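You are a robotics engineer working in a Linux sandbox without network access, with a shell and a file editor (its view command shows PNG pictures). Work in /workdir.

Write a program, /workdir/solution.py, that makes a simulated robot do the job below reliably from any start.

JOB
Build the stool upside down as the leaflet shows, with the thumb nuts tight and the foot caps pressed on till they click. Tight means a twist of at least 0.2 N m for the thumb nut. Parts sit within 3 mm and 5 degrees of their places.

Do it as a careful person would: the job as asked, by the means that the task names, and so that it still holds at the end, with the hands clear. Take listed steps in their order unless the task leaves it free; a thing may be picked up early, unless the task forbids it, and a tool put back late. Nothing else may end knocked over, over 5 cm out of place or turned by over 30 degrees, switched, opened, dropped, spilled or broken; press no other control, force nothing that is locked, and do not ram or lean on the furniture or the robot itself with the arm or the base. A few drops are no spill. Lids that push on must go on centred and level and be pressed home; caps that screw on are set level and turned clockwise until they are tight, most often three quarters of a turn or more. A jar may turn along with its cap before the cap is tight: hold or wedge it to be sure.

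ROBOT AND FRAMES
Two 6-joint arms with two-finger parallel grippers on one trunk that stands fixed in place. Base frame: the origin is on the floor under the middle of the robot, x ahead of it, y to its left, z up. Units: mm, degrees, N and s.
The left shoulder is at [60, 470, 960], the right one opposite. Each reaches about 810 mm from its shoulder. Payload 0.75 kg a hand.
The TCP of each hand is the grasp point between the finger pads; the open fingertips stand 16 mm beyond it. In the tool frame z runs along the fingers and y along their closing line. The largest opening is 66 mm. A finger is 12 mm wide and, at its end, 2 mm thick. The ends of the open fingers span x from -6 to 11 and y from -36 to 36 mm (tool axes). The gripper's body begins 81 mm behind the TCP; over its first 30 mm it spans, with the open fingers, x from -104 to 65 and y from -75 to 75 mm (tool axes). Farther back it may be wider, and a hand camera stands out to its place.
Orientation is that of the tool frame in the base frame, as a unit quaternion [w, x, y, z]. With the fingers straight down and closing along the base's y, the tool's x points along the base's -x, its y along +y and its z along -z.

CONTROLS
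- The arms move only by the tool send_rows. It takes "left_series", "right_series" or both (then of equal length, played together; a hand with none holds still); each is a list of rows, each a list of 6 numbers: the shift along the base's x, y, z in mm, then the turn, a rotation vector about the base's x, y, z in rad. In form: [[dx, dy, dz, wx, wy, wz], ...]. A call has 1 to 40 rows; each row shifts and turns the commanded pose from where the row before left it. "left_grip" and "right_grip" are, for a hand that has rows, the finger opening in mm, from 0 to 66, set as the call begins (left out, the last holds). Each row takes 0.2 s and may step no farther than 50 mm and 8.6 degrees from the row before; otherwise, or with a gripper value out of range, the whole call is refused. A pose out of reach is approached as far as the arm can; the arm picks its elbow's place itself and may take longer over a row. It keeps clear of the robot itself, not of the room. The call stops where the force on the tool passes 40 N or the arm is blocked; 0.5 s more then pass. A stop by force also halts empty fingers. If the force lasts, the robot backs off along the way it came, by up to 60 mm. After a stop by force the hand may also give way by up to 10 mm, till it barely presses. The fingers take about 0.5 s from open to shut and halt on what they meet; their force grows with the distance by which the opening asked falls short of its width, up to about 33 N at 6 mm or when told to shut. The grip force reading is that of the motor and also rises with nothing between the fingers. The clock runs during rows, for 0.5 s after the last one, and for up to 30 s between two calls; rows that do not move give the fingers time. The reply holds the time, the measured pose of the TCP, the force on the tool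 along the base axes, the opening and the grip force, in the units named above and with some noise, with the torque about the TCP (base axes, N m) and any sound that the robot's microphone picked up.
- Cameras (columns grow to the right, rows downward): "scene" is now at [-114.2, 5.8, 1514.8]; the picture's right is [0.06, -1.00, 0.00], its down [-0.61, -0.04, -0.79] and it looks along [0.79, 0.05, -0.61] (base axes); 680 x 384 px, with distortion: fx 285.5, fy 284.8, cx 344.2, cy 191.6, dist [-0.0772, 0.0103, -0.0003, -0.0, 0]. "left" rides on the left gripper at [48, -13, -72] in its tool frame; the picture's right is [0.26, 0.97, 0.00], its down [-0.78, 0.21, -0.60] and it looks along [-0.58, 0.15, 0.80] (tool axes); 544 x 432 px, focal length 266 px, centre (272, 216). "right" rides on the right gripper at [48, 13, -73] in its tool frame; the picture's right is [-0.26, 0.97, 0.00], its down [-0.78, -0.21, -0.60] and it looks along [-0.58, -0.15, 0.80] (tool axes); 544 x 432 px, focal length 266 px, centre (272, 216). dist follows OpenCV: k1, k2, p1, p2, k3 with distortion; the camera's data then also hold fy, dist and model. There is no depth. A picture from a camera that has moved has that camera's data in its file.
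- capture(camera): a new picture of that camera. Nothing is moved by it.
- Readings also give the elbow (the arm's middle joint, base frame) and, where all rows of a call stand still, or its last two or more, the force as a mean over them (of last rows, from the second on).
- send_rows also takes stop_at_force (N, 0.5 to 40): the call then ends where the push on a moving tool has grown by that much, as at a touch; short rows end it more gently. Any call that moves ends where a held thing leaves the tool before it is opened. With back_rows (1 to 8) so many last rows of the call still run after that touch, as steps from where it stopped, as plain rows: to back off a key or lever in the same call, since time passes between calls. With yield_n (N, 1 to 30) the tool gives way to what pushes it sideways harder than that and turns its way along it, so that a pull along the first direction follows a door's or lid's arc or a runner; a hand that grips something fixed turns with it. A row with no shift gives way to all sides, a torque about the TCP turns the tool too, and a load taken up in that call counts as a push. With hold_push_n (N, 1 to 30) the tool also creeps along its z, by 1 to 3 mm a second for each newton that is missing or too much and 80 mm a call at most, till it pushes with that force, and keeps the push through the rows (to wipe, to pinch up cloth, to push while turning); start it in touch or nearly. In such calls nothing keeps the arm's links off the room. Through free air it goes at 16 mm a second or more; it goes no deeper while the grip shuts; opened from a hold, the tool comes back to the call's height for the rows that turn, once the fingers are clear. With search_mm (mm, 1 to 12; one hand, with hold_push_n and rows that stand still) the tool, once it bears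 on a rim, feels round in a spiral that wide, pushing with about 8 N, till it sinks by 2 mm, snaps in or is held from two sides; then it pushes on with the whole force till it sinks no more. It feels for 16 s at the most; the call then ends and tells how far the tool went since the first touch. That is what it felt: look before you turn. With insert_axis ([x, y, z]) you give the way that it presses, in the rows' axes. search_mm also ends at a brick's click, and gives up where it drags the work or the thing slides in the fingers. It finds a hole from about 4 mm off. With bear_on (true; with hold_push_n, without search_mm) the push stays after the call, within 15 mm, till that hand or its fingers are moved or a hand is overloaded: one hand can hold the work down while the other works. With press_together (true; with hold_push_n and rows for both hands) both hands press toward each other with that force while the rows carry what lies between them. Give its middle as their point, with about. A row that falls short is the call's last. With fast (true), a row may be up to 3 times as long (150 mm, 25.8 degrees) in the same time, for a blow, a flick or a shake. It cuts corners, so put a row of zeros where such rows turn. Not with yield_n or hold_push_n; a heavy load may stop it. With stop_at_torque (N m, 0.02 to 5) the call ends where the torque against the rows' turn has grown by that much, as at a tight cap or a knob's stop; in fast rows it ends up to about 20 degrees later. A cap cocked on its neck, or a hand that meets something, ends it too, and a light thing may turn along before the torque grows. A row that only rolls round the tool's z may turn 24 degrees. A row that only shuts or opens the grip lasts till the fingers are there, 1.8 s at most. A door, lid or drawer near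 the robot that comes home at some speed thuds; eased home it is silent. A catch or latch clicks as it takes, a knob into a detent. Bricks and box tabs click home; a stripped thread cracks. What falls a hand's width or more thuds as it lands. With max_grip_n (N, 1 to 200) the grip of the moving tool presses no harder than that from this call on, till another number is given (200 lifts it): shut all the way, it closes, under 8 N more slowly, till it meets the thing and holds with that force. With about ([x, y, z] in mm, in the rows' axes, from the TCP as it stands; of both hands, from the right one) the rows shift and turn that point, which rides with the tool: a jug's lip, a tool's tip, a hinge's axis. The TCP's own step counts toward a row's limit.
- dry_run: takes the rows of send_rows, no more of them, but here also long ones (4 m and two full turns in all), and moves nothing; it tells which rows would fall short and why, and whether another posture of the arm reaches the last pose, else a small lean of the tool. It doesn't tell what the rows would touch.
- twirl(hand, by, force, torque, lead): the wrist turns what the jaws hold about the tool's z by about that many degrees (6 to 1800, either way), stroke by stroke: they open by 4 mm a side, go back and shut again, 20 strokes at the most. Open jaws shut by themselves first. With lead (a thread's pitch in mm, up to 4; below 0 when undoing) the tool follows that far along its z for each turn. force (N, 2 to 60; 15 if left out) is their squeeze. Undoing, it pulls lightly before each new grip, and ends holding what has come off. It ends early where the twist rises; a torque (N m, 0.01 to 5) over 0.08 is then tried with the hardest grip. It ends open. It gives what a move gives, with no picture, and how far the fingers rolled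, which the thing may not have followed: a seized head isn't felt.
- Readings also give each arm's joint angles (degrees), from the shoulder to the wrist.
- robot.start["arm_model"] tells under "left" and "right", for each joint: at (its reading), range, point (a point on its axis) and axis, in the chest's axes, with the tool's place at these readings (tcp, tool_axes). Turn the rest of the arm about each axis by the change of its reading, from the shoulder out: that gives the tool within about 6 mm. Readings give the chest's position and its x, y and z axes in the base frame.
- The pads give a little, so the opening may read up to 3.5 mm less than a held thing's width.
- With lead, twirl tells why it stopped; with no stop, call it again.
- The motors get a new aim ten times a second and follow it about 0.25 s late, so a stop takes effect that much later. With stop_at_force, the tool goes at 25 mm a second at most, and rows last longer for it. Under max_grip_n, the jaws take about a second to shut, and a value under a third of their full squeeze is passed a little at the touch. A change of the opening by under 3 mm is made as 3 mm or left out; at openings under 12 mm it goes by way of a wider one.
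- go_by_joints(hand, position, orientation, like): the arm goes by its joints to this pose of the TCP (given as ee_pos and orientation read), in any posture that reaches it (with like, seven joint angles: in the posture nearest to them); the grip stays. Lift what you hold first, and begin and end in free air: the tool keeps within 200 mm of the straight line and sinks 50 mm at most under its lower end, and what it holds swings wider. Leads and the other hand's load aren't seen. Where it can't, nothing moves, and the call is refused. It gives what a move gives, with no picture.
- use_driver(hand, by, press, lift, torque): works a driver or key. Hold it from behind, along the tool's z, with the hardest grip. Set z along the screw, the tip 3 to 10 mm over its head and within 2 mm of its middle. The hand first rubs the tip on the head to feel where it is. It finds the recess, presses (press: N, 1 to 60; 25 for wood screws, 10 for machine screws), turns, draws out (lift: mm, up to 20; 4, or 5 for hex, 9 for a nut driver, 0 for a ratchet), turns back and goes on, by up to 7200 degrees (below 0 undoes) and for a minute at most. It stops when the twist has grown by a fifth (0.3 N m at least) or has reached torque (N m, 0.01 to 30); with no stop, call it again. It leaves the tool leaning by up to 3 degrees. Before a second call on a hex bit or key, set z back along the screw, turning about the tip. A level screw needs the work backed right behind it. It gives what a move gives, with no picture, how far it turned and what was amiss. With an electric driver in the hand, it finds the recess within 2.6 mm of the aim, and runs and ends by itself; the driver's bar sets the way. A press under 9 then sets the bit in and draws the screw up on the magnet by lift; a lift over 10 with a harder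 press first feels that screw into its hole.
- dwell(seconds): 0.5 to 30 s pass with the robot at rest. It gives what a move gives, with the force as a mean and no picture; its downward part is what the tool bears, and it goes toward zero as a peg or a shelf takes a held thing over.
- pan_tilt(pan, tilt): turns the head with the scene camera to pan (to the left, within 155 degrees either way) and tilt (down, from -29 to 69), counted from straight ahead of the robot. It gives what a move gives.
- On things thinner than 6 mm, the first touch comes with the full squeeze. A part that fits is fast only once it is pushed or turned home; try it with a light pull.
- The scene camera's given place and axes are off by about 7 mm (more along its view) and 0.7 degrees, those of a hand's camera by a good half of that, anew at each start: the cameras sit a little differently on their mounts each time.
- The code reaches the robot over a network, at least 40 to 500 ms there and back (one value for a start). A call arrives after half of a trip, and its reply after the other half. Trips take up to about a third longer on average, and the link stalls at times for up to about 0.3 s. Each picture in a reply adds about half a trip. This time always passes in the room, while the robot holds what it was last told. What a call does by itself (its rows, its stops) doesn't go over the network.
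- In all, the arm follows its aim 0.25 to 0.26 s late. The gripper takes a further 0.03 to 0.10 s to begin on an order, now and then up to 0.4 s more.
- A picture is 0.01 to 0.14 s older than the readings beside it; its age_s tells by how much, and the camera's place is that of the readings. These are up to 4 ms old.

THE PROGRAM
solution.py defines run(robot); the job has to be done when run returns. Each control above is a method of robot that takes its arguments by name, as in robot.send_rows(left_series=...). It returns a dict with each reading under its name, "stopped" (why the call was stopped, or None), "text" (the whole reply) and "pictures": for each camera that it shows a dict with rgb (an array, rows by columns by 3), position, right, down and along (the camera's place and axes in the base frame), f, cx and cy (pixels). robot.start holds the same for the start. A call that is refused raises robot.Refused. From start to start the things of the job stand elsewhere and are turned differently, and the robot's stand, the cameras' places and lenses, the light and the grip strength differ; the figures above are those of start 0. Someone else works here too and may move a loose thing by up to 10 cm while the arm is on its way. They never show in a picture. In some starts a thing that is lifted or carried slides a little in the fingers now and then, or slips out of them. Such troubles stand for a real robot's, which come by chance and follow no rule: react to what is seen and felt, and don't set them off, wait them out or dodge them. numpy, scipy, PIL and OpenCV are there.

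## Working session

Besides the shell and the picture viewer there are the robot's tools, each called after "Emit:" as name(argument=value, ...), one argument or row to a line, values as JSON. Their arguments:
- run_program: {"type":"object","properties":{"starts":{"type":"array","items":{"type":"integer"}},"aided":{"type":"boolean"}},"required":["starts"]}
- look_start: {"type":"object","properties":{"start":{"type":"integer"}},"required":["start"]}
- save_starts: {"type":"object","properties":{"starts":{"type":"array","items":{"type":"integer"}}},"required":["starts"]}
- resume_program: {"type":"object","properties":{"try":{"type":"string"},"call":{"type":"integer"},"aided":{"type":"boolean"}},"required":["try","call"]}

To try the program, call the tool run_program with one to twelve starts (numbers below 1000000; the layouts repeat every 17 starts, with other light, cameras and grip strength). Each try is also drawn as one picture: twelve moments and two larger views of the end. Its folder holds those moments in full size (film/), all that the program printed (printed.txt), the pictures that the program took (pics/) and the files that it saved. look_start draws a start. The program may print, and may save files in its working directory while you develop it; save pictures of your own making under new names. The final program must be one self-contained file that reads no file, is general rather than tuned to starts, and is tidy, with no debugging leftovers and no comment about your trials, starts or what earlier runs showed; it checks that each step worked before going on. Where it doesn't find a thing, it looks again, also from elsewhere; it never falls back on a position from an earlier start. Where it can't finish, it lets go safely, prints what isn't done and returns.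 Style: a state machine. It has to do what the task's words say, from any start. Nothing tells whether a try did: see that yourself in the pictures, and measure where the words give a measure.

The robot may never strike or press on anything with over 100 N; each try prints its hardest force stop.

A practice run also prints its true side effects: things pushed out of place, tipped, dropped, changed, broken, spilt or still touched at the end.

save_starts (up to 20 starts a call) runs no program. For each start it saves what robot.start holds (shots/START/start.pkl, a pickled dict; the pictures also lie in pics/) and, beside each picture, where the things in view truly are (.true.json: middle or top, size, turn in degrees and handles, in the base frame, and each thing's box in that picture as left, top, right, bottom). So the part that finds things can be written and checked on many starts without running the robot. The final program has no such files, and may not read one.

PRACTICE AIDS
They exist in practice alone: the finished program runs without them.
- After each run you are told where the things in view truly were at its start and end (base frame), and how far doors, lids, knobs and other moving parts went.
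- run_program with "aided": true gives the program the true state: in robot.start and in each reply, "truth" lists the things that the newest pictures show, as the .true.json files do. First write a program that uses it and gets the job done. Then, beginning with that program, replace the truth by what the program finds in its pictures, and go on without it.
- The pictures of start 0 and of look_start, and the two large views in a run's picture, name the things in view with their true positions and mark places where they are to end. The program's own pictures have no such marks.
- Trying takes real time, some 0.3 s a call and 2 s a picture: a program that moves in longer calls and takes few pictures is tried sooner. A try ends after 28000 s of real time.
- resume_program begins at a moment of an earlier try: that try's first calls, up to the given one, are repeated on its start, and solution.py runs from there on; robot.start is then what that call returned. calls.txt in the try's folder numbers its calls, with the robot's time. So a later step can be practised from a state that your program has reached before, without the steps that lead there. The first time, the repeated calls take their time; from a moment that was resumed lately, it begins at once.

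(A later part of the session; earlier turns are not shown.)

```bash
cd /workdir && cat src/h_world.py src/g_arm.py
```

```text
# ---------------------------------------------------------------- the things on the table

STOCK = {SEAT: 1, RACK: 1, LEG: 4, STRAP: 2, NUT: 4, CAP: 4, WASHER: 4}
WORK_AREA = np.array([215.0, 950, -720, 720])
RESTING, ASKEW = spread((5, 5, 0.15), 0.1, 4), spread((5, 5, 4), 5, 5)


def overlap(area, centre, reach):
    return np.clip(np.repeat(centre[:2], 2) + reach * np.array([-1, 1, -1, 1]), np.repeat(area[::2], 2), np.repeat(area[1::2], 2))


class World:
    """Keeps track of the things from picture to picture."""

    def __init__(self):
        self.belief = Belief()
        self.table = Thing(Pose(None, (0, 0, TABLE_Z)))
        self.belief.add(self.table, spread((0, 0, 3), 0))
        self.things, self.outline, self.grain = [], None, 0.0

    @property
    def seat(self):
        return next(iter(self.of(SEAT)), None)

    def of(self, kind):
        return [t for t in self.things if t.kind is kind]

    def short_of(self):
        return [kind for kind, count in STOCK.items() if len(self.of(kind)) < count]

    def add(self, kind, place, sigmas):
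        thing = Thing(place, None, kind)
        self.belief.add(thing, np.zeros(6))
        self.things.append(thing)
        self.lay(thing, place, sigmas)
        return thing

    def lay(self, thing, place, sigmas):
        bearer = self.seat if thing.kind is not SEAT and self.over_seat(place(thing.kind.middle)) else self.table
        self.belief.hand_over(thing, bearer, bearer.place.inv * place, sigmas)

    def forget(self, thing):
        self.things = [t for t in self.things if t is not thing and t.bearer is not thing]

    def over_seat(self, point):
        return self.seat is not None and abs(self.seat.place.inv(point)[:2]).max() < SEAT_HALF

    def inside_table(self, point):
        return cv2.pointPolygonTest(self.outline, tuple(point[:2].tolist()), True)

    def lies_flat(self, thing):
        """Whether it lies on a surface, not on a peg."""
        return thing.bearer is not self.table or thing.pose.t[2] < PEG_TOP / 2

    def ground(self, kind, point):
        """How high above the table a thing of this kind lies at this point."""
        if kind is not SEAT and self.over_seat(point):
            return SEAT_TOP
        if kind is WASHER and any(np.all(abs(t.place.inv(point)[:2]) < (100, 18)) for t in self.of(RACK)):
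            return PEG_TOP
        if kind is STRAP and (len(self.of(REST)) < 2 or any(np.linalg.norm((t.place.t - point)[:2]) < 35 for t in self.of(REST))):
            return REST_TOP
        return 0.0

    def in_view(self, picture, thing):
        """The share of the thing that nothing hides."""
        points = thing.place(thing.kind.inside)
        shown = picture.shows(picture.project(points))
        for other in self.things:
            if other is not thing:
                for part in other.shape[:4]:
                    if isinstance(part, Solid):
                        shown &= ~part.hides(other.place.inv(points), other.place.inv(picture.pose.t))
        return shown.mean()

    def study(self, picture, camera, reach):
        """Learns from a picture where the things within reach are, and which have gone or come. Returns their support."""
        near = [t for t in self.things if t.shape and np.linalg.norm(t.place.t - picture.pose.t) < reach + 150 * (t.kind is SEAT)]
        near = [t for t in near if picture.shows(picture.project(t.place(t.kind.inside)), -40).any()]
        self._take_bearings(picture, camera, near)
        support = self.belief.fit(picture, camera, near, near)
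        sure = any(s >= t.kind.least_support for t, s in support.items()) or self._doubt(camera) < 1.0
        if sure:
            anew = [t for t in near if t.loose and self._review(picture, t, support.get(t))]
            anew += self._discover(picture, reach)
            support.update(self.belief.fit(picture, camera, anew, near + anew))
        if support.get(self.seat, 0) > SEAT.least_support and not any(t.bearer is self.seat for t in self.of(LEG)):
            self.grain += grain(picture, self.seat.place)
        return support

    def _doubt(self, camera):
        """By how many degrees the camera may be turned from where it is thought to look."""
        rates = camera.rates(camera.place.t, len(self.belief.cov))[3:]
        return math.degrees(np.sqrt(np.trace(rates @ self.belief.cov @ rates.T)))

    def _take_bearings(self, picture, camera, things):
        doubt, marks = self._doubt(camera), [t for t in things if t.kind in (SEAT, LEG, STRAP, RACK) and t.loose]
        if doubt > 1.8 and marks:
            found, likely = coarse_turn(picture, marks, min(2.2 * doubt, 14))
            dbg("  bearings", "%.1f" % doubt, np.degrees(found), likely)  #DBG
            if likely:
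                self.belief.observe(camera.rates(camera.place.t, len(self.belief.cov))[3:], found, np.radians([1.0] * 3))
                picture.pose = camera.place

    def _review(self, picture, thing, support):
        """Looks for a thing that the picture does not bear out. Tells whether it was found elsewhere."""
        if thing not in self.things or self.in_view(picture, thing) < (0.25 if thing.kind is SEAT else 0.6):
            return False
        others = [t for t in self.things if t is not thing and t.bearer is not thing and t.kind not in (SEAT, RACK, REST)]
        claim(picture, others)
        suits = likeness(picture, thing.kind, thing.place) / picture.shows(picture.project(thing.place(thing.kind.inside))).mean()
        support = support or 0.0
        fair = support >= thing.kind.least_support and (suits > 0.3 or thing.kind is SEAT)
        if fair and (support > 0.5 or thing.kind is SEAT):
            return self._sort_again(picture, thing, others)
        area = overlap(WORK_AREA, thing.place.t, 25 if fair else 130)
        for kind, place, sigmas, better in self._sightings(picture, thing.kind, area, others):
            if better > (support + 0.12) * fair and (kind is thing.kind or np.linalg.norm(place.t - thing.place.t) < 12):
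                turned_by = wrap(place.yaw - thing.place.yaw, kind.period) if kind.period else 0
                dbg("  found again", thing.kind.name, thing.place.t, "->", kind.name, place.t, "%.0f" % turned_by, support, "%.2f %.2f" % (suits, better))  #DBG
                thing.kind = kind
                self.lay(thing, Pose.flat(*place.t, thing.place.yaw + turned_by), sigmas)
                return True
        if suits < 0.25 and not fair and thing.kind is not SEAT:
            dbg("  gone", thing.kind.name, thing.place.t, support, "%.2f" % suits)  #DBG
            self.forget(thing)
        return False

    def _sort_again(self, picture, thing, others):
        """Tells nut from cap anew when this is the clearest view of it yet."""
        clarity = self._clarity(picture, thing.place)
        if thing.kind not in (NUT, CAP) or clarity < 1.1 * thing.clarity or self.in_view(picture, thing) < 1:
            return False
        thing.clarity = clarity
        kind, place, _ = self._nut_or_cap(picture, thing.place, others)
        if kind is thing.kind and (kind is NUT or abs(wrap(place.yaw - thing.place.yaw, 90)) < 8):
            return False
        dbg("  sorted again", thing.kind.name, "->", kind.name, place.t)  #DBG
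        thing.kind = kind
        self.lay(thing, place, RESTING)
        return True

    @staticmethod
    def _clarity(picture, place):
        sight = picture.pose.t - place.t
        return picture.f * sight[2] / (sight @ sight)

    @staticmethod
    def _nut_or_cap(picture, place, others):
        screens = [(t.shape, t.place) for t in others if np.linalg.norm(t.place.t - place.t) < 250]
        nut = fit_alone(picture, NUT, place, spread((5, 5, 0), 0), screens)
        caps = [fit_alone(picture, CAP, Pose.flat(*place.t, place.yaw + yaw), spread((5, 5, 0), 0, 15), screens) for yaw in (0, 30, 60)]
        cap = max(caps, key=lambda fit: fit[2])
        dbg("  nut/cap", place.t, "clar %.2f hole %.2f nut %.2f %.2f cap %.2f %.2f" % (World._clarity(picture, place), hole_depth(picture, nut[0]), *nut[1:], *cap[1:]))  #DBG
        return (NUT, *nut[:2]) if hole_depth(picture, nut[0]) + nut[2] - cap[2] > 0.08 else (CAP, *cap[:2])

    def _sightings(self, picture, kind, area, others):
        """Things of this kind that the picture shows in the area, besides the others: kind, place, spread and support."""
        levels = {0.0, self.ground(kind, np.r_[area[::2], 0]), *(self.ground(kind, t.place.t) for t in self.things)}
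        hits = [p for level in levels for p in spot(picture, kind, area, self.table.place.t[2] + level, 0.4 if kind is SEAT else 0.55)[:12]
                if self.ground(kind, p.t) == level and self.inside_table(p(kind.middle)) > 8]
        screens = [(t.shape, t.place) for t in others]
        for place in sorted(hits, key=lambda p: -likeness(picture, kind, p)):
            if likeness(picture, kind, place) < (0.4 if kind is SEAT else 0.55):
                continue
            sort = kind
            if kind in (NUT, CAP):
                sort, place, support = self._nut_or_cap(picture, place, others)
            else:
                starts = [place * Pose.flat(*kind.middle, yaw) * Pose(None, -kind.middle) for yaw in ((0, 90, 180, 270) if kind is LEG else (0,))]
                place, support, _ = max((fit_alone(picture, kind, p, spread((5, 5, 0), 0, 8), screens) for p in starts), key=lambda fit: fit[2])
            dbg("  sighting", sort.name, place.t, "sup %.2f like %.2f shine %.2f" % (support, likeness(picture, kind, place), shine(picture, kind, place)))  #DBG
            if kind is SEAT or (support > 0.45 and self._shade_suits(picture, kind, place)):
                yield sort, place, ASKEW if kind is not SEAT and self.over_seat(place.t) else RESTING, support

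    @staticmethod
    def _shade_suits(picture, kind, place):
        return {"black": shine(picture, kind, place) < -0.15, "steel": shine(picture, kind, place) > -0.2}.get(kind.paint, True)

    def _discover(self, picture, reach):
        """Adds the things that the picture shows and that are still wanting."""
        found, area = [], overlap(WORK_AREA, picture.pose.t, reach)
        for kind in dict.fromkeys(NUT if kind is CAP else kind for kind in self.short_of()):
            if kind in (WASHER, NUT) and picture.pose.t[2] > 1300:
                continue
            others = [t for t in self.things if t.kind not in (SEAT, RACK, REST)]
            claim(picture, others)
            for sort, place, sigmas, support in self._sightings(picture, kind, area, others):
                if np.linalg.norm(place.t - picture.pose.t) > reach:
                    continue
                thing = self.add(sort, place, sigmas)
                dbg("  new", sort.name, place.t, "%.0f" % place.yaw, "%.2f" % support)  #DBG
                thing.clarity = self._clarity(picture, place)
                if sort is STRAP and len(self.of(REST)) < 2:
                    self.add(REST, place.shifted(-REST_TOP * Z), np.zeros(6))
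                found.append(thing)
                others.append(thing)
                claim(picture, others)
                if kind is not NUT and kind not in self.short_of():
                    break
        return found

    def chart(self, picture):
        """Takes the table's outline and the leaflet's place from a picture of the whole table."""
        self.outline = table_outline(picture)
        for place in spot(picture, LEAFLET, (450, 1000, -500, 500), TABLE_Z, 0.7)[:1]:
            self.add(LEAFLET, place, np.zeros(6))


# ---------------------------------------------------------------- an arm with its hand and camera

GRIP = np.array([3.0, 0.0, 14.0])
FINGER_EDGES = [((8.13, 2.34, 16), (17.41, 22.43, -30), 0.5, 16), ((8, 0, 16.3), (-1, 0, 16.3), 0.85, 6),
                ((-1.79, 0, 16), (-25.75, 6.71, -50), 0.95, 20)]
FINGER_HULLS = [np.array([(8.2, 0, 16.3), (-1.9, 0, 16.3), (8.2, 2.3, 16.3), (-1.9, 2.3, 16.3), (-30, 7.9, -62), (-19, 34, -62),
                          (17.4, 22.4, -30), (21, 3.8, -21), (20, 8, -62), (20, 34, -62)]),
                np.array([(x, y, z) for x, z in ((20, -38), (26, -41), (30, -46), (32, -52), (29, -66), (0, -66)) for y in (7, 25)])]
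OFFSETS, BASE, FLEX, WRIST, LOCAL = slice(0, 6), slice(6, 12), slice(12, 18), slice(18, 24), slice(24, 30)
LOCAL_SPREAD = spread(0.6, 0.12)
USUAL_LOADS = np.array([0, 6.5, 3.4, 0, 0.15, 0])
STIFFNESS = np.array([1.7, 3.0, 4.5, 1.0, 1.5, 0.5])
SHIFT_GRID = np.array(list(itertools.product(range(-4, 5), repeat=3)))


def quaternion_pose(position, q):
    return Pose(Rotation.from_quat([q[1], q[2], q[3], q[0]]).as_matrix(), position)


class Arm:
    """Knows where the hand truly is from the readings, and makes up for the friction of the joints."""

    def __init__(self, name, start, belief):
        self.name, self.side, self.belief = name, SIDES[name], belief
        self.shoulder = np.array([60.0, 470.0 * self.side, 960.0])
        self.signs = np.array([-self.side, 1, 1, -self.side, 1, -self.side])
        self.errors = np.zeros(30)
        belief.add(self, np.r_[1.8, 1.2, 1.2, 4, 3, 5, spread(2.5, 0.2, 0.01), 0, 0.15, 0.3, 1.5, 1.5, 0, spread(0.8, 0.2), LOCAL_SPREAD])
        self.q = None
        self.read(start)
        self.aim = self.q.copy()
        self.bias, self.ripple = np.zeros((2, 6))
        self.load, self.load_at = 0.0, GRIP
        picture = Picture(start["pictures"][name])
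        self.cast = picture.cast
        self.given_mount = quaternion_pose(start[name + "_ee_pos"], start[name + "_orientation"]).inv * picture.given
        self.camera = Thing(self.given_mount, self)
        belief.add(self.camera, np.zeros(6))
        self.held, self.parked = None, False

    # readings

    def read(self, reply):
        told = np.array(reply[self.name + "_joint angles"])[[0, 1, 3, 4, 5, 6]] * self.signs
        self.width, self.squeeze = reply[self.name + "_gripper_width"], reply[self.name + "_gripper_force"]
        self.force = np.array(reply[self.name + "_wrist_force"])
        self.note(quaternion_pose(reply[self.name + "_ee_pos"], reply[self.name + "_orientation"]), told, 0.04)

    def note(self, tool, told, sigma):
        """Takes the joint angles from a reading of the tool's pose and a coarser one of their own."""
        links = Links(self.shoulder, told)
        scale = 1 / spread(0.06, 0.035)
        rows = np.vstack([links.rates(links.tool.t) * scale[:, None], np.eye(6) / sigma])
        q = told + np.linalg.lstsq(rows, np.r_[tool.minus(links.tool) * scale, np.zeros(6)], rcond=None)[0]
        if self.q is not None:
            kept = math.exp(-np.linalg.norm((q - self.q) * (1, 1, 0.7, 0.5, 0.5, 0.3)) / 20)
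            self.belief.fade(self.block[LOCAL], LOCAL_SPREAD, kept)
            self.errors[LOCAL] *= kept
        self.q = q
        self.correct(0)

    # the true pose

    def correct(self, change):
        if np.any(change) or np.isscalar(change):
            self.errors += change
            self.place = self.true_pose(self.q)

    def true_links(self, q):
        loads = Links(self.shoulder, q).loads() - USUAL_LOADS
        return Links(self.shoulder, q + self.errors[OFFSETS] + self.errors[FLEX] * loads), loads

    def true_pose(self, q):
        base = Pose(None, self.shoulder).nudged(self.errors[BASE]) * Pose(None, -self.shoulder)
        return (base * self.true_links(q)[0].tool * Pose().nudged(self.errors[WRIST])).nudged(self.errors[LOCAL])

    def rates(self, point, size):
        links, loads = self.true_links(self.q)
        joints, lever = links.rates(point), point - self.place.t
        rates = np.zeros((6, size))
        rates[:, self.block] = np.c_[joints, carried(np.eye(3), point - self.shoulder), joints * loads,
                                     carried(self.place.r, lever), carried(np.eye(3), lever)]
        return rates

    def joints_for(self, tool, near):
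        """The readings at which the tool truly has this pose."""
        offsets, goal = self.errors[OFFSETS], tool
        for _ in range(3):
            near = solve_joints(self.shoulder, goal, None if near is None else near + offsets) - offsets
            if not np.all((near > JOINT_LOW) & (near < JOINT_HIGH)):
                raise Upset("out of reach")
            goal = goal.nudged(tool.minus(self.true_pose(near)))
        return near

    # the camera

    def finger_points(self):
        points, tangents = [], []
        for side, (a, b, share, count) in itertools.product((1, -1), FINGER_EDGES):
            a, b = ((np.array(p) + (0, self.width / 2, 0)) * (1, side, 1) for p in (a, b))
            points.append(a + (b - a) * np.linspace(0.06, share, count)[:, None])
            tangents.append(np.tile(unit(b - a), (count, 1)))
        return np.vstack(points), np.vstack(tangents)

    def find_mount(self, picture):
        """Finds where the camera sits on the hand from the outline of the fingers. Returns how well that fits."""
        points, tangents = self.finger_points()
        inner = np.c_[np.full(len(points), 5.0), np.sign(points[:, 1]) * (self.width / 2 + 4), np.minimum(points[:, 2], 10) - 3]

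        def outline(mount):
            pixels = picture.project(points, mount)
            normals = unit((picture.project(points + 0.01 * tangents, mount) - pixels)[:, ::-1] * (1, -1))
            return pixels, normals * -np.sign(np.sum(normals * (picture.project(inner, mount) - pixels), 1))[:, None]

        pixels, normals = outline(self.given_mount)
        shown = picture.shows(pixels, 10)
        shifts = np.array(list(itertools.product(np.arange(-14.0, 15), repeat=3)))
        tried = picture.project(points[shown] - shifts[:, None], self.given_mount)
        dark = cv2.GaussianBlur(picture.paint["dark"], (0, 0), 1.5)
        contrast = read_at(dark, tried - 2 * normals[shown]) - read_at(dark, tried + 2 * normals[shown])
        error = np.r_[shifts[np.argmax(np.clip(contrast, 0, 0.5).sum(1) - 0.01 * np.sum(shifts ** 2, 1))], 0, 0, 0]
        for reach in (7, 4, 2.5):
            pixels, normals = outline(self.given_mount.nudged(error))
            shift, weight = picture.seek(pixels, normals, np.ones(len(pixels), bool), "dark", reach)
            pixels = pixels + normals * shift[:, None]

            def misfit(e):
                off = np.sum((picture.project(points, self.given_mount.nudged(e)) - pixels) * normals, 1)
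                return np.r_[off * np.sqrt(weight) * 8 / reach, e / spread(6.0, 0.3)]

            error = optimize.least_squares(misfit, error, loss="soft_l1", x_scale=spread(1.0, 0.3)).x
        self.camera.pose = self.given_mount.nudged(error)
        return np.mean((abs(shift) < 1) & (weight > 0.2))

    def develop(self, data):
        """A picture from the hand's camera, placed where it truly was taken and with the fingers masked."""
        picture = Picture(data, self.cast)
        self.cast = picture.cast
        self.note(picture.given * self.given_mount.inv, self.q, 1.0)
        self.mask_fingers(picture, self.width)
        return picture

    def mask_fingers(self, picture, width):
        picture.pose = self.camera.place
        for hull, side in itertools.product(FINGER_HULLS, (1, -1)):
            picture.cover(picture.blocked, self.place((hull + (0, width / 2, 0)) * (1, side, 1)))

    # friction

    def band(self, q):
        """For each joint, where it comes to rest relative to its aim: the middle and half the width."""
        links = Links(self.shoulder, q)
        own = links.loads()[1]
        extra = links.moments(links.tool(self.load_at)) * self.load
        middle = np.array([0, 0.55 + 0.13 * own, 0.3, 0, 0, 0]) + extra / STIFFNESS + self.bias
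        return middle, np.array([0.17, 0.3 + 0.125 * own, 0.4, 0.12, 0.2, 0.15]) + abs(extra) * (0, 0.125, 0.07, 0.1, 0.1, 0)

    def strain(self):
        """Where each joint stands relative to the middle of its band, and the band's half width."""
        middle, slack = self.band(self.q)
        return self.q - self.aim - middle - self.ripple, slack

    def pent_up(self, point):
        """How far this point would move if nothing held it."""
        rest, slack = self.strain()
        return Links(self.shoulder, self.q).rates(point)[:3] @ (np.clip(rest, -slack, slack) - rest)

    def aims_along(self, path):
        """Aims that take the joints through these angles."""
        rest, slack = self.strain()
        aims, before, push = [], self.q, -np.clip(rest / slack, -1, 1)
        for q in path:
            moved = abs(q - before) > 0.3 * np.minimum(slack, 0.5)
            push = np.where(moved, np.sign(q - before), push)
            before = np.where(moved, q, before)
            middle, slack = self.band(q)
            aims.append(q - middle + push * slack)
        return aims

    def shift_for(self, point, wanted, scale):
        """The plain shift of the command that comes nearest to the wanted move of a point, and the move it gives."""
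        links = Links(self.shoulder, self.q)
        rates, to_joints = links.rates(point), np.linalg.inv(links.rates(links.tool.t))[:, :3]
        rest, slack = self.strain()
        rest, best = np.clip(rest, -slack, slack), wanted[:3]
        for step in (1.6, 0.5, 0.15):
            shifts = best + step * SHIFT_GRID
            turns = shifts @ to_joints.T
            moves = (turns - np.clip(turns, rest - slack, rest + slack)) @ rates.T
            k = np.argmin(np.sum(((moves - wanted) / scale) ** 2, 1) + 0.01 * np.sum(shifts ** 2, 1))
            best = shifts[k]
        return best, moves[k]

    def learn(self, before, rate):
        """After a move through free air, a joint that was just moving stands at the edge of its band."""
        rest, slack = self.strain()
        moving = abs(self.q - before) > 0.25 * np.minimum(slack, 0.6)
        miss = rest - np.where(moving, -np.sign(self.q - before) * slack, np.clip(rest, -slack, slack))
        lasting = rate * np.clip(miss, -0.8, 0.8)
        self.bias += lasting
        self.ripple += miss - lasting

    def rows(self, aims):
        """The rows that lead the command through these aims, cut up where a step is too long."""
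        rows = []
        for aim in aims:
            for count in itertools.count(1):
                poses = [Links(self.shoulder, self.aim + (aim - self.aim) * k / count).tool for k in range(count + 1)]
                steps = np.array([b.minus(a) for a, b in zip(poses, poses[1:])])
                if np.all(np.linalg.norm(steps[:, :3], axis=1) < 49) and np.all(np.linalg.norm(steps[:, 3:], axis=1) < 0.148):
                    break
            rows += steps.tolist()
            self.aim = aim
        return rows
```

```bash
cd /workdir && cat src/f_belief.py src/f_find.py src/c_fit.py dev/harness.py dev/build.py dev/t8.py
```

```text
# ---------------------------------------------------------------- what is known, and how well

def spread(shift, tilt, yaw=None):
    """Standard deviations of a pose, from mm along its three axes and degrees."""
    return np.r_[np.broadcast_to(shift, 3), np.radians([tilt, tilt, tilt if yaw is None else yaw])]


def carried(pose_r, lever):
    """Maps a shift and turn in the given axes to the shift and turn of a point at the end of the lever."""
    rates = np.zeros((6, 6))
    rates[:3, :3] = rates[3:, 3:] = pose_r
    rates[:3, 3:] = np.cross(pose_r.T, lever).T
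    return rates


class Belief:
    """A Kalman filter over the errors of the arms and the poses of the things."""

    def __init__(self):
        self.cov = np.zeros((0, 0))
        self.members = []

    def add(self, member, sigmas):
        count = len(self.cov)
        member.block = np.arange(count, count + len(sigmas))
        self.cov = np.pad(self.cov, (0, len(sigmas)))
        self.members.append(member)
        self.fade(member.block, sigmas)

    def fade(self, block, sigmas, kept=0.0):
        """Forgets all but a share of what was learnt about these entries."""
        self.cov[block] *= kept
        self.cov[:, block] *= kept
        self.cov[block, block] += (1 - kept ** 2) * np.square(sigmas)

    def loosen(self, thing, sigmas, pivot=None, kept=1.0):
        """Allows for the thing having shifted and turned about a point, both in the frame of what bears it."""
        lever = carried(np.eye(3), np.zeros(3) if pivot is None else thing.pose.t - pivot)
        self.fade(thing.block, 0, kept)
        self.cov[np.ix_(thing.block, thing.block)] += lever @ np.diag(np.square(sigmas)) @ lever.T

    def hand_over(self, thing, bearer, pose, sigmas, pivot=None):
        thing.bearer, thing.pose = bearer, pose
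        self.loosen(thing, sigmas, pivot, 0.0)

    def correct(self, change):
        for member in self.members:
            member.correct(change[member.block])

    def observe(self, rates, miss, sigmas):
        """Learns that what changes at these rates is off by so much."""
        lead = self.cov @ rates.T
        gain = np.linalg.solve(rates @ lead + np.diag(np.square(sigmas)), lead.T).T
        self.cov -= gain @ lead.T
        self.correct(gain @ miss)

    def between(self, thing, camera):
        """How the thing moves in the camera's view with each entry."""
        origin = thing.place.t
        return thing.rates(origin, len(self.cov)) - camera.rates(origin, len(self.cov))

    def blur(self, thing, camera, picture, cov):
        """By how many pixels the thing may be off in the picture."""
        rates = self.between(thing, camera)
        place, local = thing.place, rates @ cov @ rates.T
        points = place(np.vstack([part.starts[::max(len(part.starts) // 6, 1)] for part in thing.shape[:4]]))
        points = points[picture.shows(picture.project(points), -150)]
        worst = 0.0
        for point in points:
            lever = carried(np.eye(3), point - place.t)[:3]
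            worst = max(worst, np.sqrt(np.trace(lever @ local @ lever.T) / 2) / max(np.linalg.norm(point - picture.pose.t), 60))
        return worst * picture.f

    def fit(self, picture, camera, things, screens):
        """Fits the things to the picture and learns from those that it bears out. Returns their support."""
        support = {}
        while things:
            total, cov, found = self._converge(picture, camera, things, screens)
            support.update({t: e.support(picture, t.place) for t, e in found.items() if e.expected >= 12})
            doubted = [t for t in things if t in support and support[t] < t.kind.least_support]
            if not doubted:
                self.cov = (cov + cov.T) / 2
                break
            self.correct(-total)
            picture.pose = camera.place
            things = [t for t in things if t not in doubted]
        return support

    def _converge(self, picture, camera, things, screens):
        total, cov = np.zeros(len(self.cov)), self.cov
        widest = {t: 26.0 for t in things}
        for stage in range(7):
            reach = {t: float(np.clip(round(2.5 * self.blur(t, camera, picture, cov) + 1.5), 2 + (stage == 0), widest[t])) for t in things}
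            if stage:
                reach = {t: max(reach[t], round(0.35 * widest[t])) for t in things}
            widest = {t: max(2.0, round(0.7 * reach[t])) for t in things}
            found = {}
            for t in things:
                others = [(s.shape, s.place) for s in screens if s is not t]
                found[t] = Edges(picture, t.shape, t.place, reach[t], others)
            used = [t for t in things if found[t].expected >= 12 and len(found[t].points) >= 5]
            if not used:
                break
            for step in range(3):
                rates = np.vstack([self.between(t, camera) for t in used])
                scales = [reach[t] * (0.4, 0.28, 0.22)[step] for t in used]
                normals, pulls = zip(*(found[t].equations(picture, t.place, s) for t, s in zip(used, scales)))
                normal, lead = linalg.block_diag(*normals), self.cov @ rates.T
                gain = np.linalg.solve(np.eye(len(rates)) + rates @ lead @ normal, lead.T).T
                change = gain @ (normal @ rates @ total - np.concatenate(pulls))
                self.correct(change - total)
                total, picture.pose = change, camera.place
            cov = self.cov - gain @ normal @ lead.T
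            if max(reach.values()) <= 2:
                break
        return total, cov, found


class Thing:
    """Something with a pose relative to what bears it: the table, the seat or a hand."""

    def __init__(self, pose, bearer=None, kind=None):
        self.kind, self.pose, self.bearer = kind, pose, bearer
        self.loose, self.clarity = True, 0.0

    @property
    def shape(self):
        return self.kind.shape

    @property
    def place(self):
        return self.bearer.place * self.pose if self.bearer else self.pose

    def correct(self, change):
        self.pose = self.pose.nudged(change)

    def rates(self, point, size):
        rates = self.bearer.rates(point, size) if self.bearer else np.zeros((6, size))
        rates[:, self.block] += carried(self.bearer.place.r if self.bearer else np.eye(3), point - self.place.t)
        return rates


# ---------------------------------------------------------------- spotting things in a picture

def tint(picture, paint, points):
    """From 1 where the picture shows this paint at these points to -1 where it shows another; 0 where it can't tell."""
    pixels = picture.project(points)
    shade = read_at(picture.paint[paint], pixels) * (read_at(picture.claimed, pixels) == 0)
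    return np.clip(3 * shade - 1, -1, 1) * picture.shows(pixels)


def claim(picture, things):
    """Sets aside the pixels that these things account for."""
    picture.claimed[:] = 0
    for thing in things:
        for box in thing.kind.boxes:
            picture.cover(picture.claimed, thing.place(grid(*box)), 1)


def likeness(picture, kind, pose):
    """How well the colours in the picture suit a thing at this pose, up to 1."""
    return (tint(picture, kind.paint, pose(kind.inside)).mean(-1) - tint(picture, kind.paint, pose(kind.outside)).mean(-1)) / 2


def shine(picture, kind, pose):
    """How much lighter than its surroundings a thing at this pose is, as a logarithm."""
    inside, outside = (np.median(read_at(picture.grey, picture.project(pose(points)))) for points in (kind.inside, kind.outside))
    return math.log(inside / outside)


def spot(picture, kind, area, level, least):
    """Likely poses of upright things of this kind in an area (x0, x1, y0, y1) at this height, the likeliest first."""
    probes = np.vstack([kind.inside, kind.outside])
    weights = np.r_[np.full(len(kind.inside), 0.5 / len(kind.inside)), np.full(len(kind.outside), -0.5 / len(kind.outside))]
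    radius = np.linalg.norm(probes[:, :2], axis=1).max()
    step = float(np.clip(radius / 30, 2.5, 5))
    pad = int(radius / step) + 1
    xs, ys = (np.arange(low - pad * step, high + pad * step, step) for low, high in np.reshape(area, (2, 2)))
    floor = np.stack(np.meshgrid(xs, ys, [level], indexing="ij"), -1)[:, :, 0]
    layers = {z: tint(picture, kind.paint, floor + z * Z).astype(np.float32) for z in np.unique(probes[:, 2])}
    rows, columns = len(xs) - 2 * pad, len(ys) - 2 * pad
    yaws = np.arange(0, kind.period, math.degrees(2 * step / radius)) if radius > 40 else np.zeros(1)
    best, best_yaw = np.full((2, rows, columns), -1, np.float32)
    for yaw in yaws:
        places = np.round(probes @ about(2, yaw).T[:, :2] / step).astype(int) + pad
        total = np.zeros((rows, columns), np.float32)
        for (i, j), z, weight in zip(places, probes[:, 2], weights.tolist()):
            total += weight * layers[z][i:i + rows, j:j + columns]
        best_yaw[total > best] = yaw
        best = np.maximum(best, total)
    found = []
    apart = 1.4 * np.min(np.ptp(kind.corners, axis=0)[:2]) / 2 + 4
    for i, j in sorted(np.argwhere((best == ndimage.maximum_filter(best, 5)) & (best > least)), key=lambda k: -best[tuple(k)]):
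        pose = Pose.flat(*floor[i + pad, j + pad], best_yaw[i, j])
        if all(np.linalg.norm(pose.t - other.t) > apart for other in found):
            found.append(pose)
    return found


def fit_alone(picture, kind, pose, sigmas, screens=()):
    """Fits one shape to a picture whose camera is known. Returns its pose, its support, and how close the fit is."""
    start = pose
    prior = np.diag(1 / np.square(np.maximum(sigmas, 1e-6)))
    for reach in (5, 3, 2, 2):
        edges = Edges(picture, kind.shape, pose, reach, screens, 2.0)
        if edges.expected < 12 or len(edges.points) < 5:
            return pose, 0.0, 0.0
        for scale in (0.5, 0.3):
            normal, pull = edges.equations(picture, pose, reach * scale)
            pose = pose.nudged(-np.linalg.solve(normal + prior, pull + prior @ pose.minus(start)))
    closeness = np.sum(np.sqrt(edges.weight) * np.exp(-(edges.misfit(picture, pose) / 0.6) ** 2)) / edges.expected
    return pose, edges.support(picture, pose), closeness


def hole_depth(picture, pose):
    """How much darker the middle of a nut's top is than the face around it."""
    ring, middle = (read_at(picture.paint["dark"], picture.project(pose(along(circle(r), NUT_TOP, 12)))) for r in (8, 1.2))
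    return np.percentile(middle, 70) - np.percentile(ring, 75)


def coarse_turn(picture, things, reach):
    """The turn of the camera, of so many degrees at most, after which the colours suit these things best; and if they do."""
    best = np.zeros(3)
    for step in (reach / 5, reach / 20):
        turns = best + np.radians(step) * grid(*[range(-5, 6)] * 3)
        moved = Pose(turn(turns).swapaxes(-1, -2), picture.pose.t) * Pose(None, -picture.pose.t)
        score = sum(likeness(picture, t.kind, moved * t.place) * len(t.kind.inside) for t in things)
        best = turns[np.argmax(score - 150 * np.sum(turns ** 2, 1))]
    return best, score.max() > 30


def table_outline(picture):
    """The corners of the green table top."""
    green = ((picture.paint["green"] > 0.5) & ~picture.bluish & (picture.grey > 0.3 * picture.level)).astype(np.uint8)
    _, labels, stats, _ = cv2.connectedComponentsWithStats(cv2.morphologyEx(green, cv2.MORPH_OPEN, np.ones((5, 5))))
    areas = stats[1:, cv2.CC_STAT_AREA]
    pixels = np.argwhere(np.isin(labels, 1 + np.flatnonzero(areas > 0.3 * areas.max())))[:, ::-1]
    hull = cv2.convexHull(pixels.astype(np.int32))[:, 0]
    return picture.on_level(hull, TABLE_Z)[:, :2].astype(np.float32)


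def grain(picture, seat):
    """Above zero where the wood's grain runs along the seat's x, below where it runs along its y."""
    marks = np.arange(-120.0, 121, 3)
    pixels = picture.project(seat(grid(marks, marks, [SEAT_TOP]))).reshape(len(marks), -1, 2)
    shade = cv2.GaussianBlur(read_at(picture.paint["dark"], pixels), (0, 0), 0.8)
    shown = ndimage.binary_erosion(picture.shows(pixels), iterations=3)
    if shown.sum() < 1000:
        return 0.0
    along_x, along_y = (np.median(abs(slope[shown])) for slope in np.gradient(shade))
    return np.log(along_y / along_x) * shown.mean()


# ---------------------------------------------------------------- fitting shapes to pictures

class Edges:
    """Points on a shape's edges, each with the line in a picture on which it was found."""

    def __init__(self, picture, shape, pose, reach, screens=(), step=3.0):
        eye = pose.inv(picture.pose.t)
        found = [self._sample(part, eye, picture.f / step) for part in shape]
        self.part = np.concatenate([np.full(len(f[0]), k) for k, f in enumerate(found)])
        self.edge, self.along, self.points, tangents, self.outline = (np.concatenate(c) for c in zip(*found))
        world = pose(self.points)
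        self.pixels = picture.project(world)
        keep = picture.shows(self.pixels) & (picture.pose.inv(world)[:, 2] > 15)
        for other, place in [(shape, pose), *screens]:
            index = np.flatnonzero(keep)
            local, other_eye = place.inv(world[index]), place.inv(picture.pose.t)
            for part in other:
                if isinstance(part, Solid):
                    keep[index[part.hides(local, other_eye)]] = False
        ahead = picture.project(pose(self.points + 0.05 * tangents))
        normals = unit((ahead - self.pixels)[:, ::-1] * (1, -1))
        inward = np.array([part.centre for part in shape])[self.part] - self.points
        inward = picture.project(pose(self.points + 0.05 * unit(inward))) - self.pixels
        self.normals = normals * -np.sign(np.sum(normals * inward, 1))[:, None]
        self.shift, self.weight = np.zeros((2, len(world)))
        self._keep(keep)
        paints = np.array([part.paint for part in shape])[self.part]
        for paint in np.unique(paints):
            k = paints == paint
            self.shift[k], self.weight[k] = picture.seek(self.pixels[k], self.normals[k], self.outline[k], paint, reach)
        self.expected = len(self.points)
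        self._keep(self.weight > 0.05)
        self.pixels = self.pixels + self.normals * self.shift[:, None]

    @staticmethod
    def _sample(part, eye, density):
        index, outline = part.edges(eye)
        a, b = part.starts[index], part.ends[index]
        length = np.minimum(np.linalg.norm(unit(a - eye) - unit(b - eye), axis=1) * density, 60)
        ends = np.cumsum(length)
        total = length.sum()
        count = max(int(total), min(int(2.5 * total), 20))
        marks = (np.arange(count) + 0.5) * total / max(count, 1)
        k = np.searchsorted(ends, marks)
        along = 1 - (ends[k] - marks) / length[k]
        return index[k], along, a[k] + along[:, None] * (b - a)[k], unit(b - a)[k], outline[k]

    def _keep(self, keep):
        for name in ("part", "edge", "along", "points", "outline", "pixels", "normals", "shift", "weight"):
            setattr(self, name, getattr(self, name)[keep])

    def misfit(self, picture, pose, camera=None):
        return np.sum((picture.project(pose(self.points), camera) - self.pixels) * self.normals, 1)

    def support(self, picture, pose):
        """The share of the edges in view that the picture bears out."""
        return np.sum((abs(self.misfit(picture, pose)) < 1.0) & (self.weight > 0.2)) / max(self.expected, 1)

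    def equations(self, picture, pose, scale):
        """Normal equations for a shift and turn of the shape; a common thickening of its outline is left free."""
        world = pose(self.points)
        seen = picture.pose.inv(world)
        slope = np.c_[self.normals, -np.sum(self.normals * seen[:, :2], 1) / seen[:, 2]] * picture.f / seen[:, 2:]
        slope = slope @ picture.pose.r.T
        rows = np.c_[slope, np.cross(world - pose.t, slope), self.outline]
        misfit = self.misfit(picture, pose)
        weight = self.weight / (1 + (misfit / scale) ** 2) / (0.6 * max(scale, 0.5)) ** 2
        weight *= (1 + len(weight) / 12) ** -0.6
        normal, pull = rows.T @ (rows * weight[:, None]), rows.T @ (weight * misfit)
        share = normal[:6, 6] / (normal[6, 6] + 0.25 ** -2)
        return normal[:6, :6] - np.outer(share, normal[6, :6]), pull[:6] - share * pull[6]

# ---- development harness (not part of the final program)
import pickle, builtins, time, sys, types, os, traceback
np.set_printoptions(precision=2,suppress=True,linewidth=250)
RESUME=None; STOP_AT=None
class _S: calls=0; pics=0; now=0.; truth=[]; looks=0; cpu=0.
def dbg(*a):
    with open('dbg.txt','a') as f: builtins.print('%4d %6.1f'%(_S.calls,_S.now),*a,file=f)
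def extra(r): return [l for l in r['text'].split('\n') if l and not l.startswith(('left_','right_','time','chest','head')) and 'joints allow a turn' not in l]
def dbg_look(cell,p,near,support):
    os.makedirs('looks',exist_ok=True)
    k=2; im=cv2.resize(np.clip(255*(p.rgb/255)**.75,0,255).astype('uint8'),None,fx=k,fy=k,interpolation=cv2.INTER_CUBIC)
    for t in cell.world.things:
        if not t.shape: continue
        pts=[]
        for part in t.shape:
            pts.append(Edges._sample(part,t.place.inv(p.pose.t),p.f/5.)[2])
        W=t.place(np.vstack(pts)); W=W[p.pose.inv(W)[:,2]>15]
        if not len(W): continue
        u=p.project(W); u=((u[p.shows(u)]+.5)*k).astype(int); s=support.get(t)
        im[u[:,1],u[:,0]]=(255,255,255) if s is None else (0,255,255) if s>.45 else (255,0,255)
    cv2.putText(im,str(_S.calls),(5,25),0,.8,(255,255,0),2)
    cv2.imwrite('looks/%04d.jpg'%_S.calls,im[...,::-1],[cv2.IMWRITE_JPEG_QUALITY,88])
class Tap:
    def __init__(s,robot):
        s._r=robot; s.start=robot.start; s.Refused=robot.Refused; pickle.dump(robot.start,open('start.pkl','wb'))
    def __getattr__(s,name):
        if name.startswith('_'): raise AttributeError(name)
        f=getattr(s._r,name)
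        def call(**kw):
            try: r=f(**kw)
            except s.Refused as e: _S.calls+=1; dbg('    >> REFUSED',name,e); raise
            _S.calls+=1; _S.now=r.get('time',_S.now)
            if r.get('truth'): _S.truth=r['truth']
            keep={k:v for k,v in r.items() if k!='pictures'}
            if name=='capture': keep['pictures']={c:{k:(cv2.imencode('.png',v)[1] if k=='rgb' and KEEP_PICS else None if k=='rgb' else v) for k,v in d.items()} for c,d in r['pictures'].items()}
            with open('calls.pkl','ab') as fh: pickle.dump((_S.calls,name,kw,keep),fh)
            if name not in('capture','dry_run') and extra(r): dbg('    >>',name,extra(r))
            return r
        return call
KEEP_PICS=False
class _P(pickle.Pickler):
    def persistent_id(s,o):
        if isinstance(o,Tap): return ('robot',)
        if isinstance(o,type) and globals().get(o.__name__) is o and not o.__module__.startswith(('scipy','numpy')): return ('g',o.__name__)
        if isinstance(o,enum.Enum): return ('e',type(o).__name__,o.name)
        if isinstance(o,Kind): return ('g',next(k for k,v in globals().items() if v is o))
def save_state(obj,tag=''):
    os.makedirs('states',exist_ok=True)
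    with open('states/%d.pkl'%_S.calls,'wb') as f: _P(f).dump((_S.calls,_S.now,obj))
    dbg('===',tag,'cpu %.0f'%time.process_time(),time.strftime('%H:%M:%S'))
    if STOP_AT and STOP_AT(obj): obj.state=State.GIVE_UP; obj.give_up=lambda:State.GIVE_UP
def load_state(path,robot):
    class U(pickle.Unpickler):
        def persistent_load(s,i): return robot if i[0]=='robot' else globals()[i[1]] if i[0]=='g' else globals()[i[1]][i[2]]
    _S.calls,_S.now,obj=U(open(path,'rb')).load(); return obj
def resume(robot):
    job=load_state(RESUME,robot)
    if 'PATCH' in globals(): PATCH(job)
    job.run()
def D(t): return t*[1,1,1,57.3,57.3,57.3]
"""python3 dev/build.py final | dev [script.py] : writes solution.py"""
import sys,glob,re
src=''.join(open(f).read() for f in sorted(glob.glob('/workdir/src/[a-z]_*.py')))
if sys.argv[1]=='final':
    src=''.join(l for l in src.splitlines(True) if not l.rstrip().endswith('#DBG'))
else:
    src+=open('/workdir/dev/harness.py').read()
    for f in sys.argv[2:]: src+='\n'+(open(f).read() if f.endswith('.py') else f)
open('/workdir/solution.py','w').write(src); compile(src,'solution.py','exec'); print(len(src.splitlines()),'lines')
"""offline: plan the whole job on the surveyed worlds"""
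exec(open('/workdir/dev/lib.py').read())
import time
VERB='-v' in sys.argv
def dbg(*a):
    if VERB and a[0].strip() in('direct','strokes'): print('    ',*a)
def surveyed(s):
    run='023_start%d'%s; start=pickle.load(open(f'runs/{run}/start.pkl','rb'))
    w=World(); arms={n:Arm(n,start,w.belief) for n in SIDES}
    for a in arms.values(): a.find_mount(Picture(start['pictures'][a.name]))
    for _,n,kw,r in calls(run):
        if n!='capture':
            for a in arms.values(): a.read(r)
            continue
        d=r['pictures'][kw['camera']]
        if kw['camera']=='scene':
            p=Picture(d); cam=Thing(p.given); w.belief.add(cam,spread(5,.5)); w.chart(p); w.study(p,cam,1500)
        else:
            a=arms[kw['camera']]; w.study(a.develop(d),a.camera,620)
    return w,list(arms.values()),start
def go(w,arm,tool,width,held=None):
    beads=hand_beads(arm,width); up=None
    if held: beads=np.vstack([beads,thing_beads(held.kind,held.pose)]); up=held.pose.r[:,2] if held.kind is LEG else None
    q=arm.joints_for(tool,None); t0=time.time(); r=Route(Room.of(w),arm,q,beads,up); n=len(r.path(32 if up is not None else 48)); arm.q=q; arm.correct(0)
    return '[%d rows gap %.0f %.1fs]'%(n,r.gaps.min(),time.time()-t0)
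def do(w,arms,m,t0):
    a,t,h=m.arm,m.thing,HANDLING[m.thing.kind]; dt=time.time()-t0
    if m.cost>WORST_COST: print('  IMPOSSIBLE',t.kind.name,t.place.t); return False
    out=''
    for o in arms:
        if o is not a and not o.parked: out+='P'+go(w,o,Pose(about(2,20*o.side)@DOWN,(300,600*o.side,1060)),40); o.parked=True
    a.parked=False; p0=t.place
    out+=go(w,a,p0*m.grasp*Pose(None,-h.standoff*Z),h.opening); q1=a.joints_for(p0*m.grasp,None)
    a.q=a.joints_for((p0*m.grasp).shifted((h.entry+22)*Z),None); a.correct(0); t.bearer,t.pose=a,m.grasp.inv
    out+=go(w,a,m.goal.shifted((h.entry+26)*Z)*m.grasp,h.width,t); q2=a.joints_for(m.goal*m.grasp,None)
    a.q=a.joints_for(m.goal*m.grasp*Pose(None,-h.standoff*Z),None); a.correct(0)
    w.lay(t,m.goal,RESTING)
    if m.slot: m.slot.thing=t; t.loose=False
    tilt=np.degrees(np.arcsin(-m.grasp.r[2,0]))
    print('  %-6s %s cost %4.1f tilt %3.0f'%(t.kind.name,a.name[0],m.cost,tilt),p0.t[:2].round(),'->',m.goal.t[:2].round(),'slot' if m.slot else 'SPOT','j3 %.0f %.0f j6 %.0f %.0f'%(q1[2],q2[2],q1[5],q2[5]),'%.1fs'%dt,out); return True
def plan_all(w,arms,pl,slots):
    print('seat',w.seat.place.t.round(),'%.0f'%wrap(w.seat.place.yaw,90),'reach %.0f'%pl.stud_reach(np.zeros(3)))
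    for _ in range(8):
        if pl.stud_reach(np.zeros(3))<=NUT_REACH: break
        t0=time.time(); shift,way=pl.seat_shift(); print('  shift',shift,[t.kind.name for t in way],'%.0f'%pl.stud_reach(shift))
        if way: do(w,arms,pl.to_spot(way[0],keep_out=lambda p,room:pl.swept_gap(p[None],1.2*shift)<room+25),t0)
        else: w.seat.pose=w.seat.pose.shifted(shift); break
    for kind in (LEG,STRAP,WASHER,NUT,CAP):
        for _ in range(12):
            things=[t for t in w.of(kind) if t.loose]; free=[s for s in slots if s.kind is kind and not s.thing]
            if not things or not free: break
            t0=time.time(); m=pl.next_move(things,free)
            try:
                if not do(w,arms,m,t0): break
            except Upset as e: print('  UPSET',e,kind.name,m.cost); break
            if kind is NUT and m.slot:
                t0=time.time(); a,tool,ang=pl.strokes(m.thing); print('       strokes',a.name[0],'tilt %.0f'%(180-tool.lean),ang,'%.1fs'%(time.time()-t0),'j3 %.0f'%a.joints_for(tool,None)[2])
if __name__=='__main__':
  for s in [int(a) for a in sys.argv[1:] if a.isdigit()] or (102,103,104,107,110,112,115,118):
    w,arms,start=surveyed(s); print(s,end=' ')
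    plan_all(w,arms,Planner(w,arms,start),stool_slots(w.grain))
```

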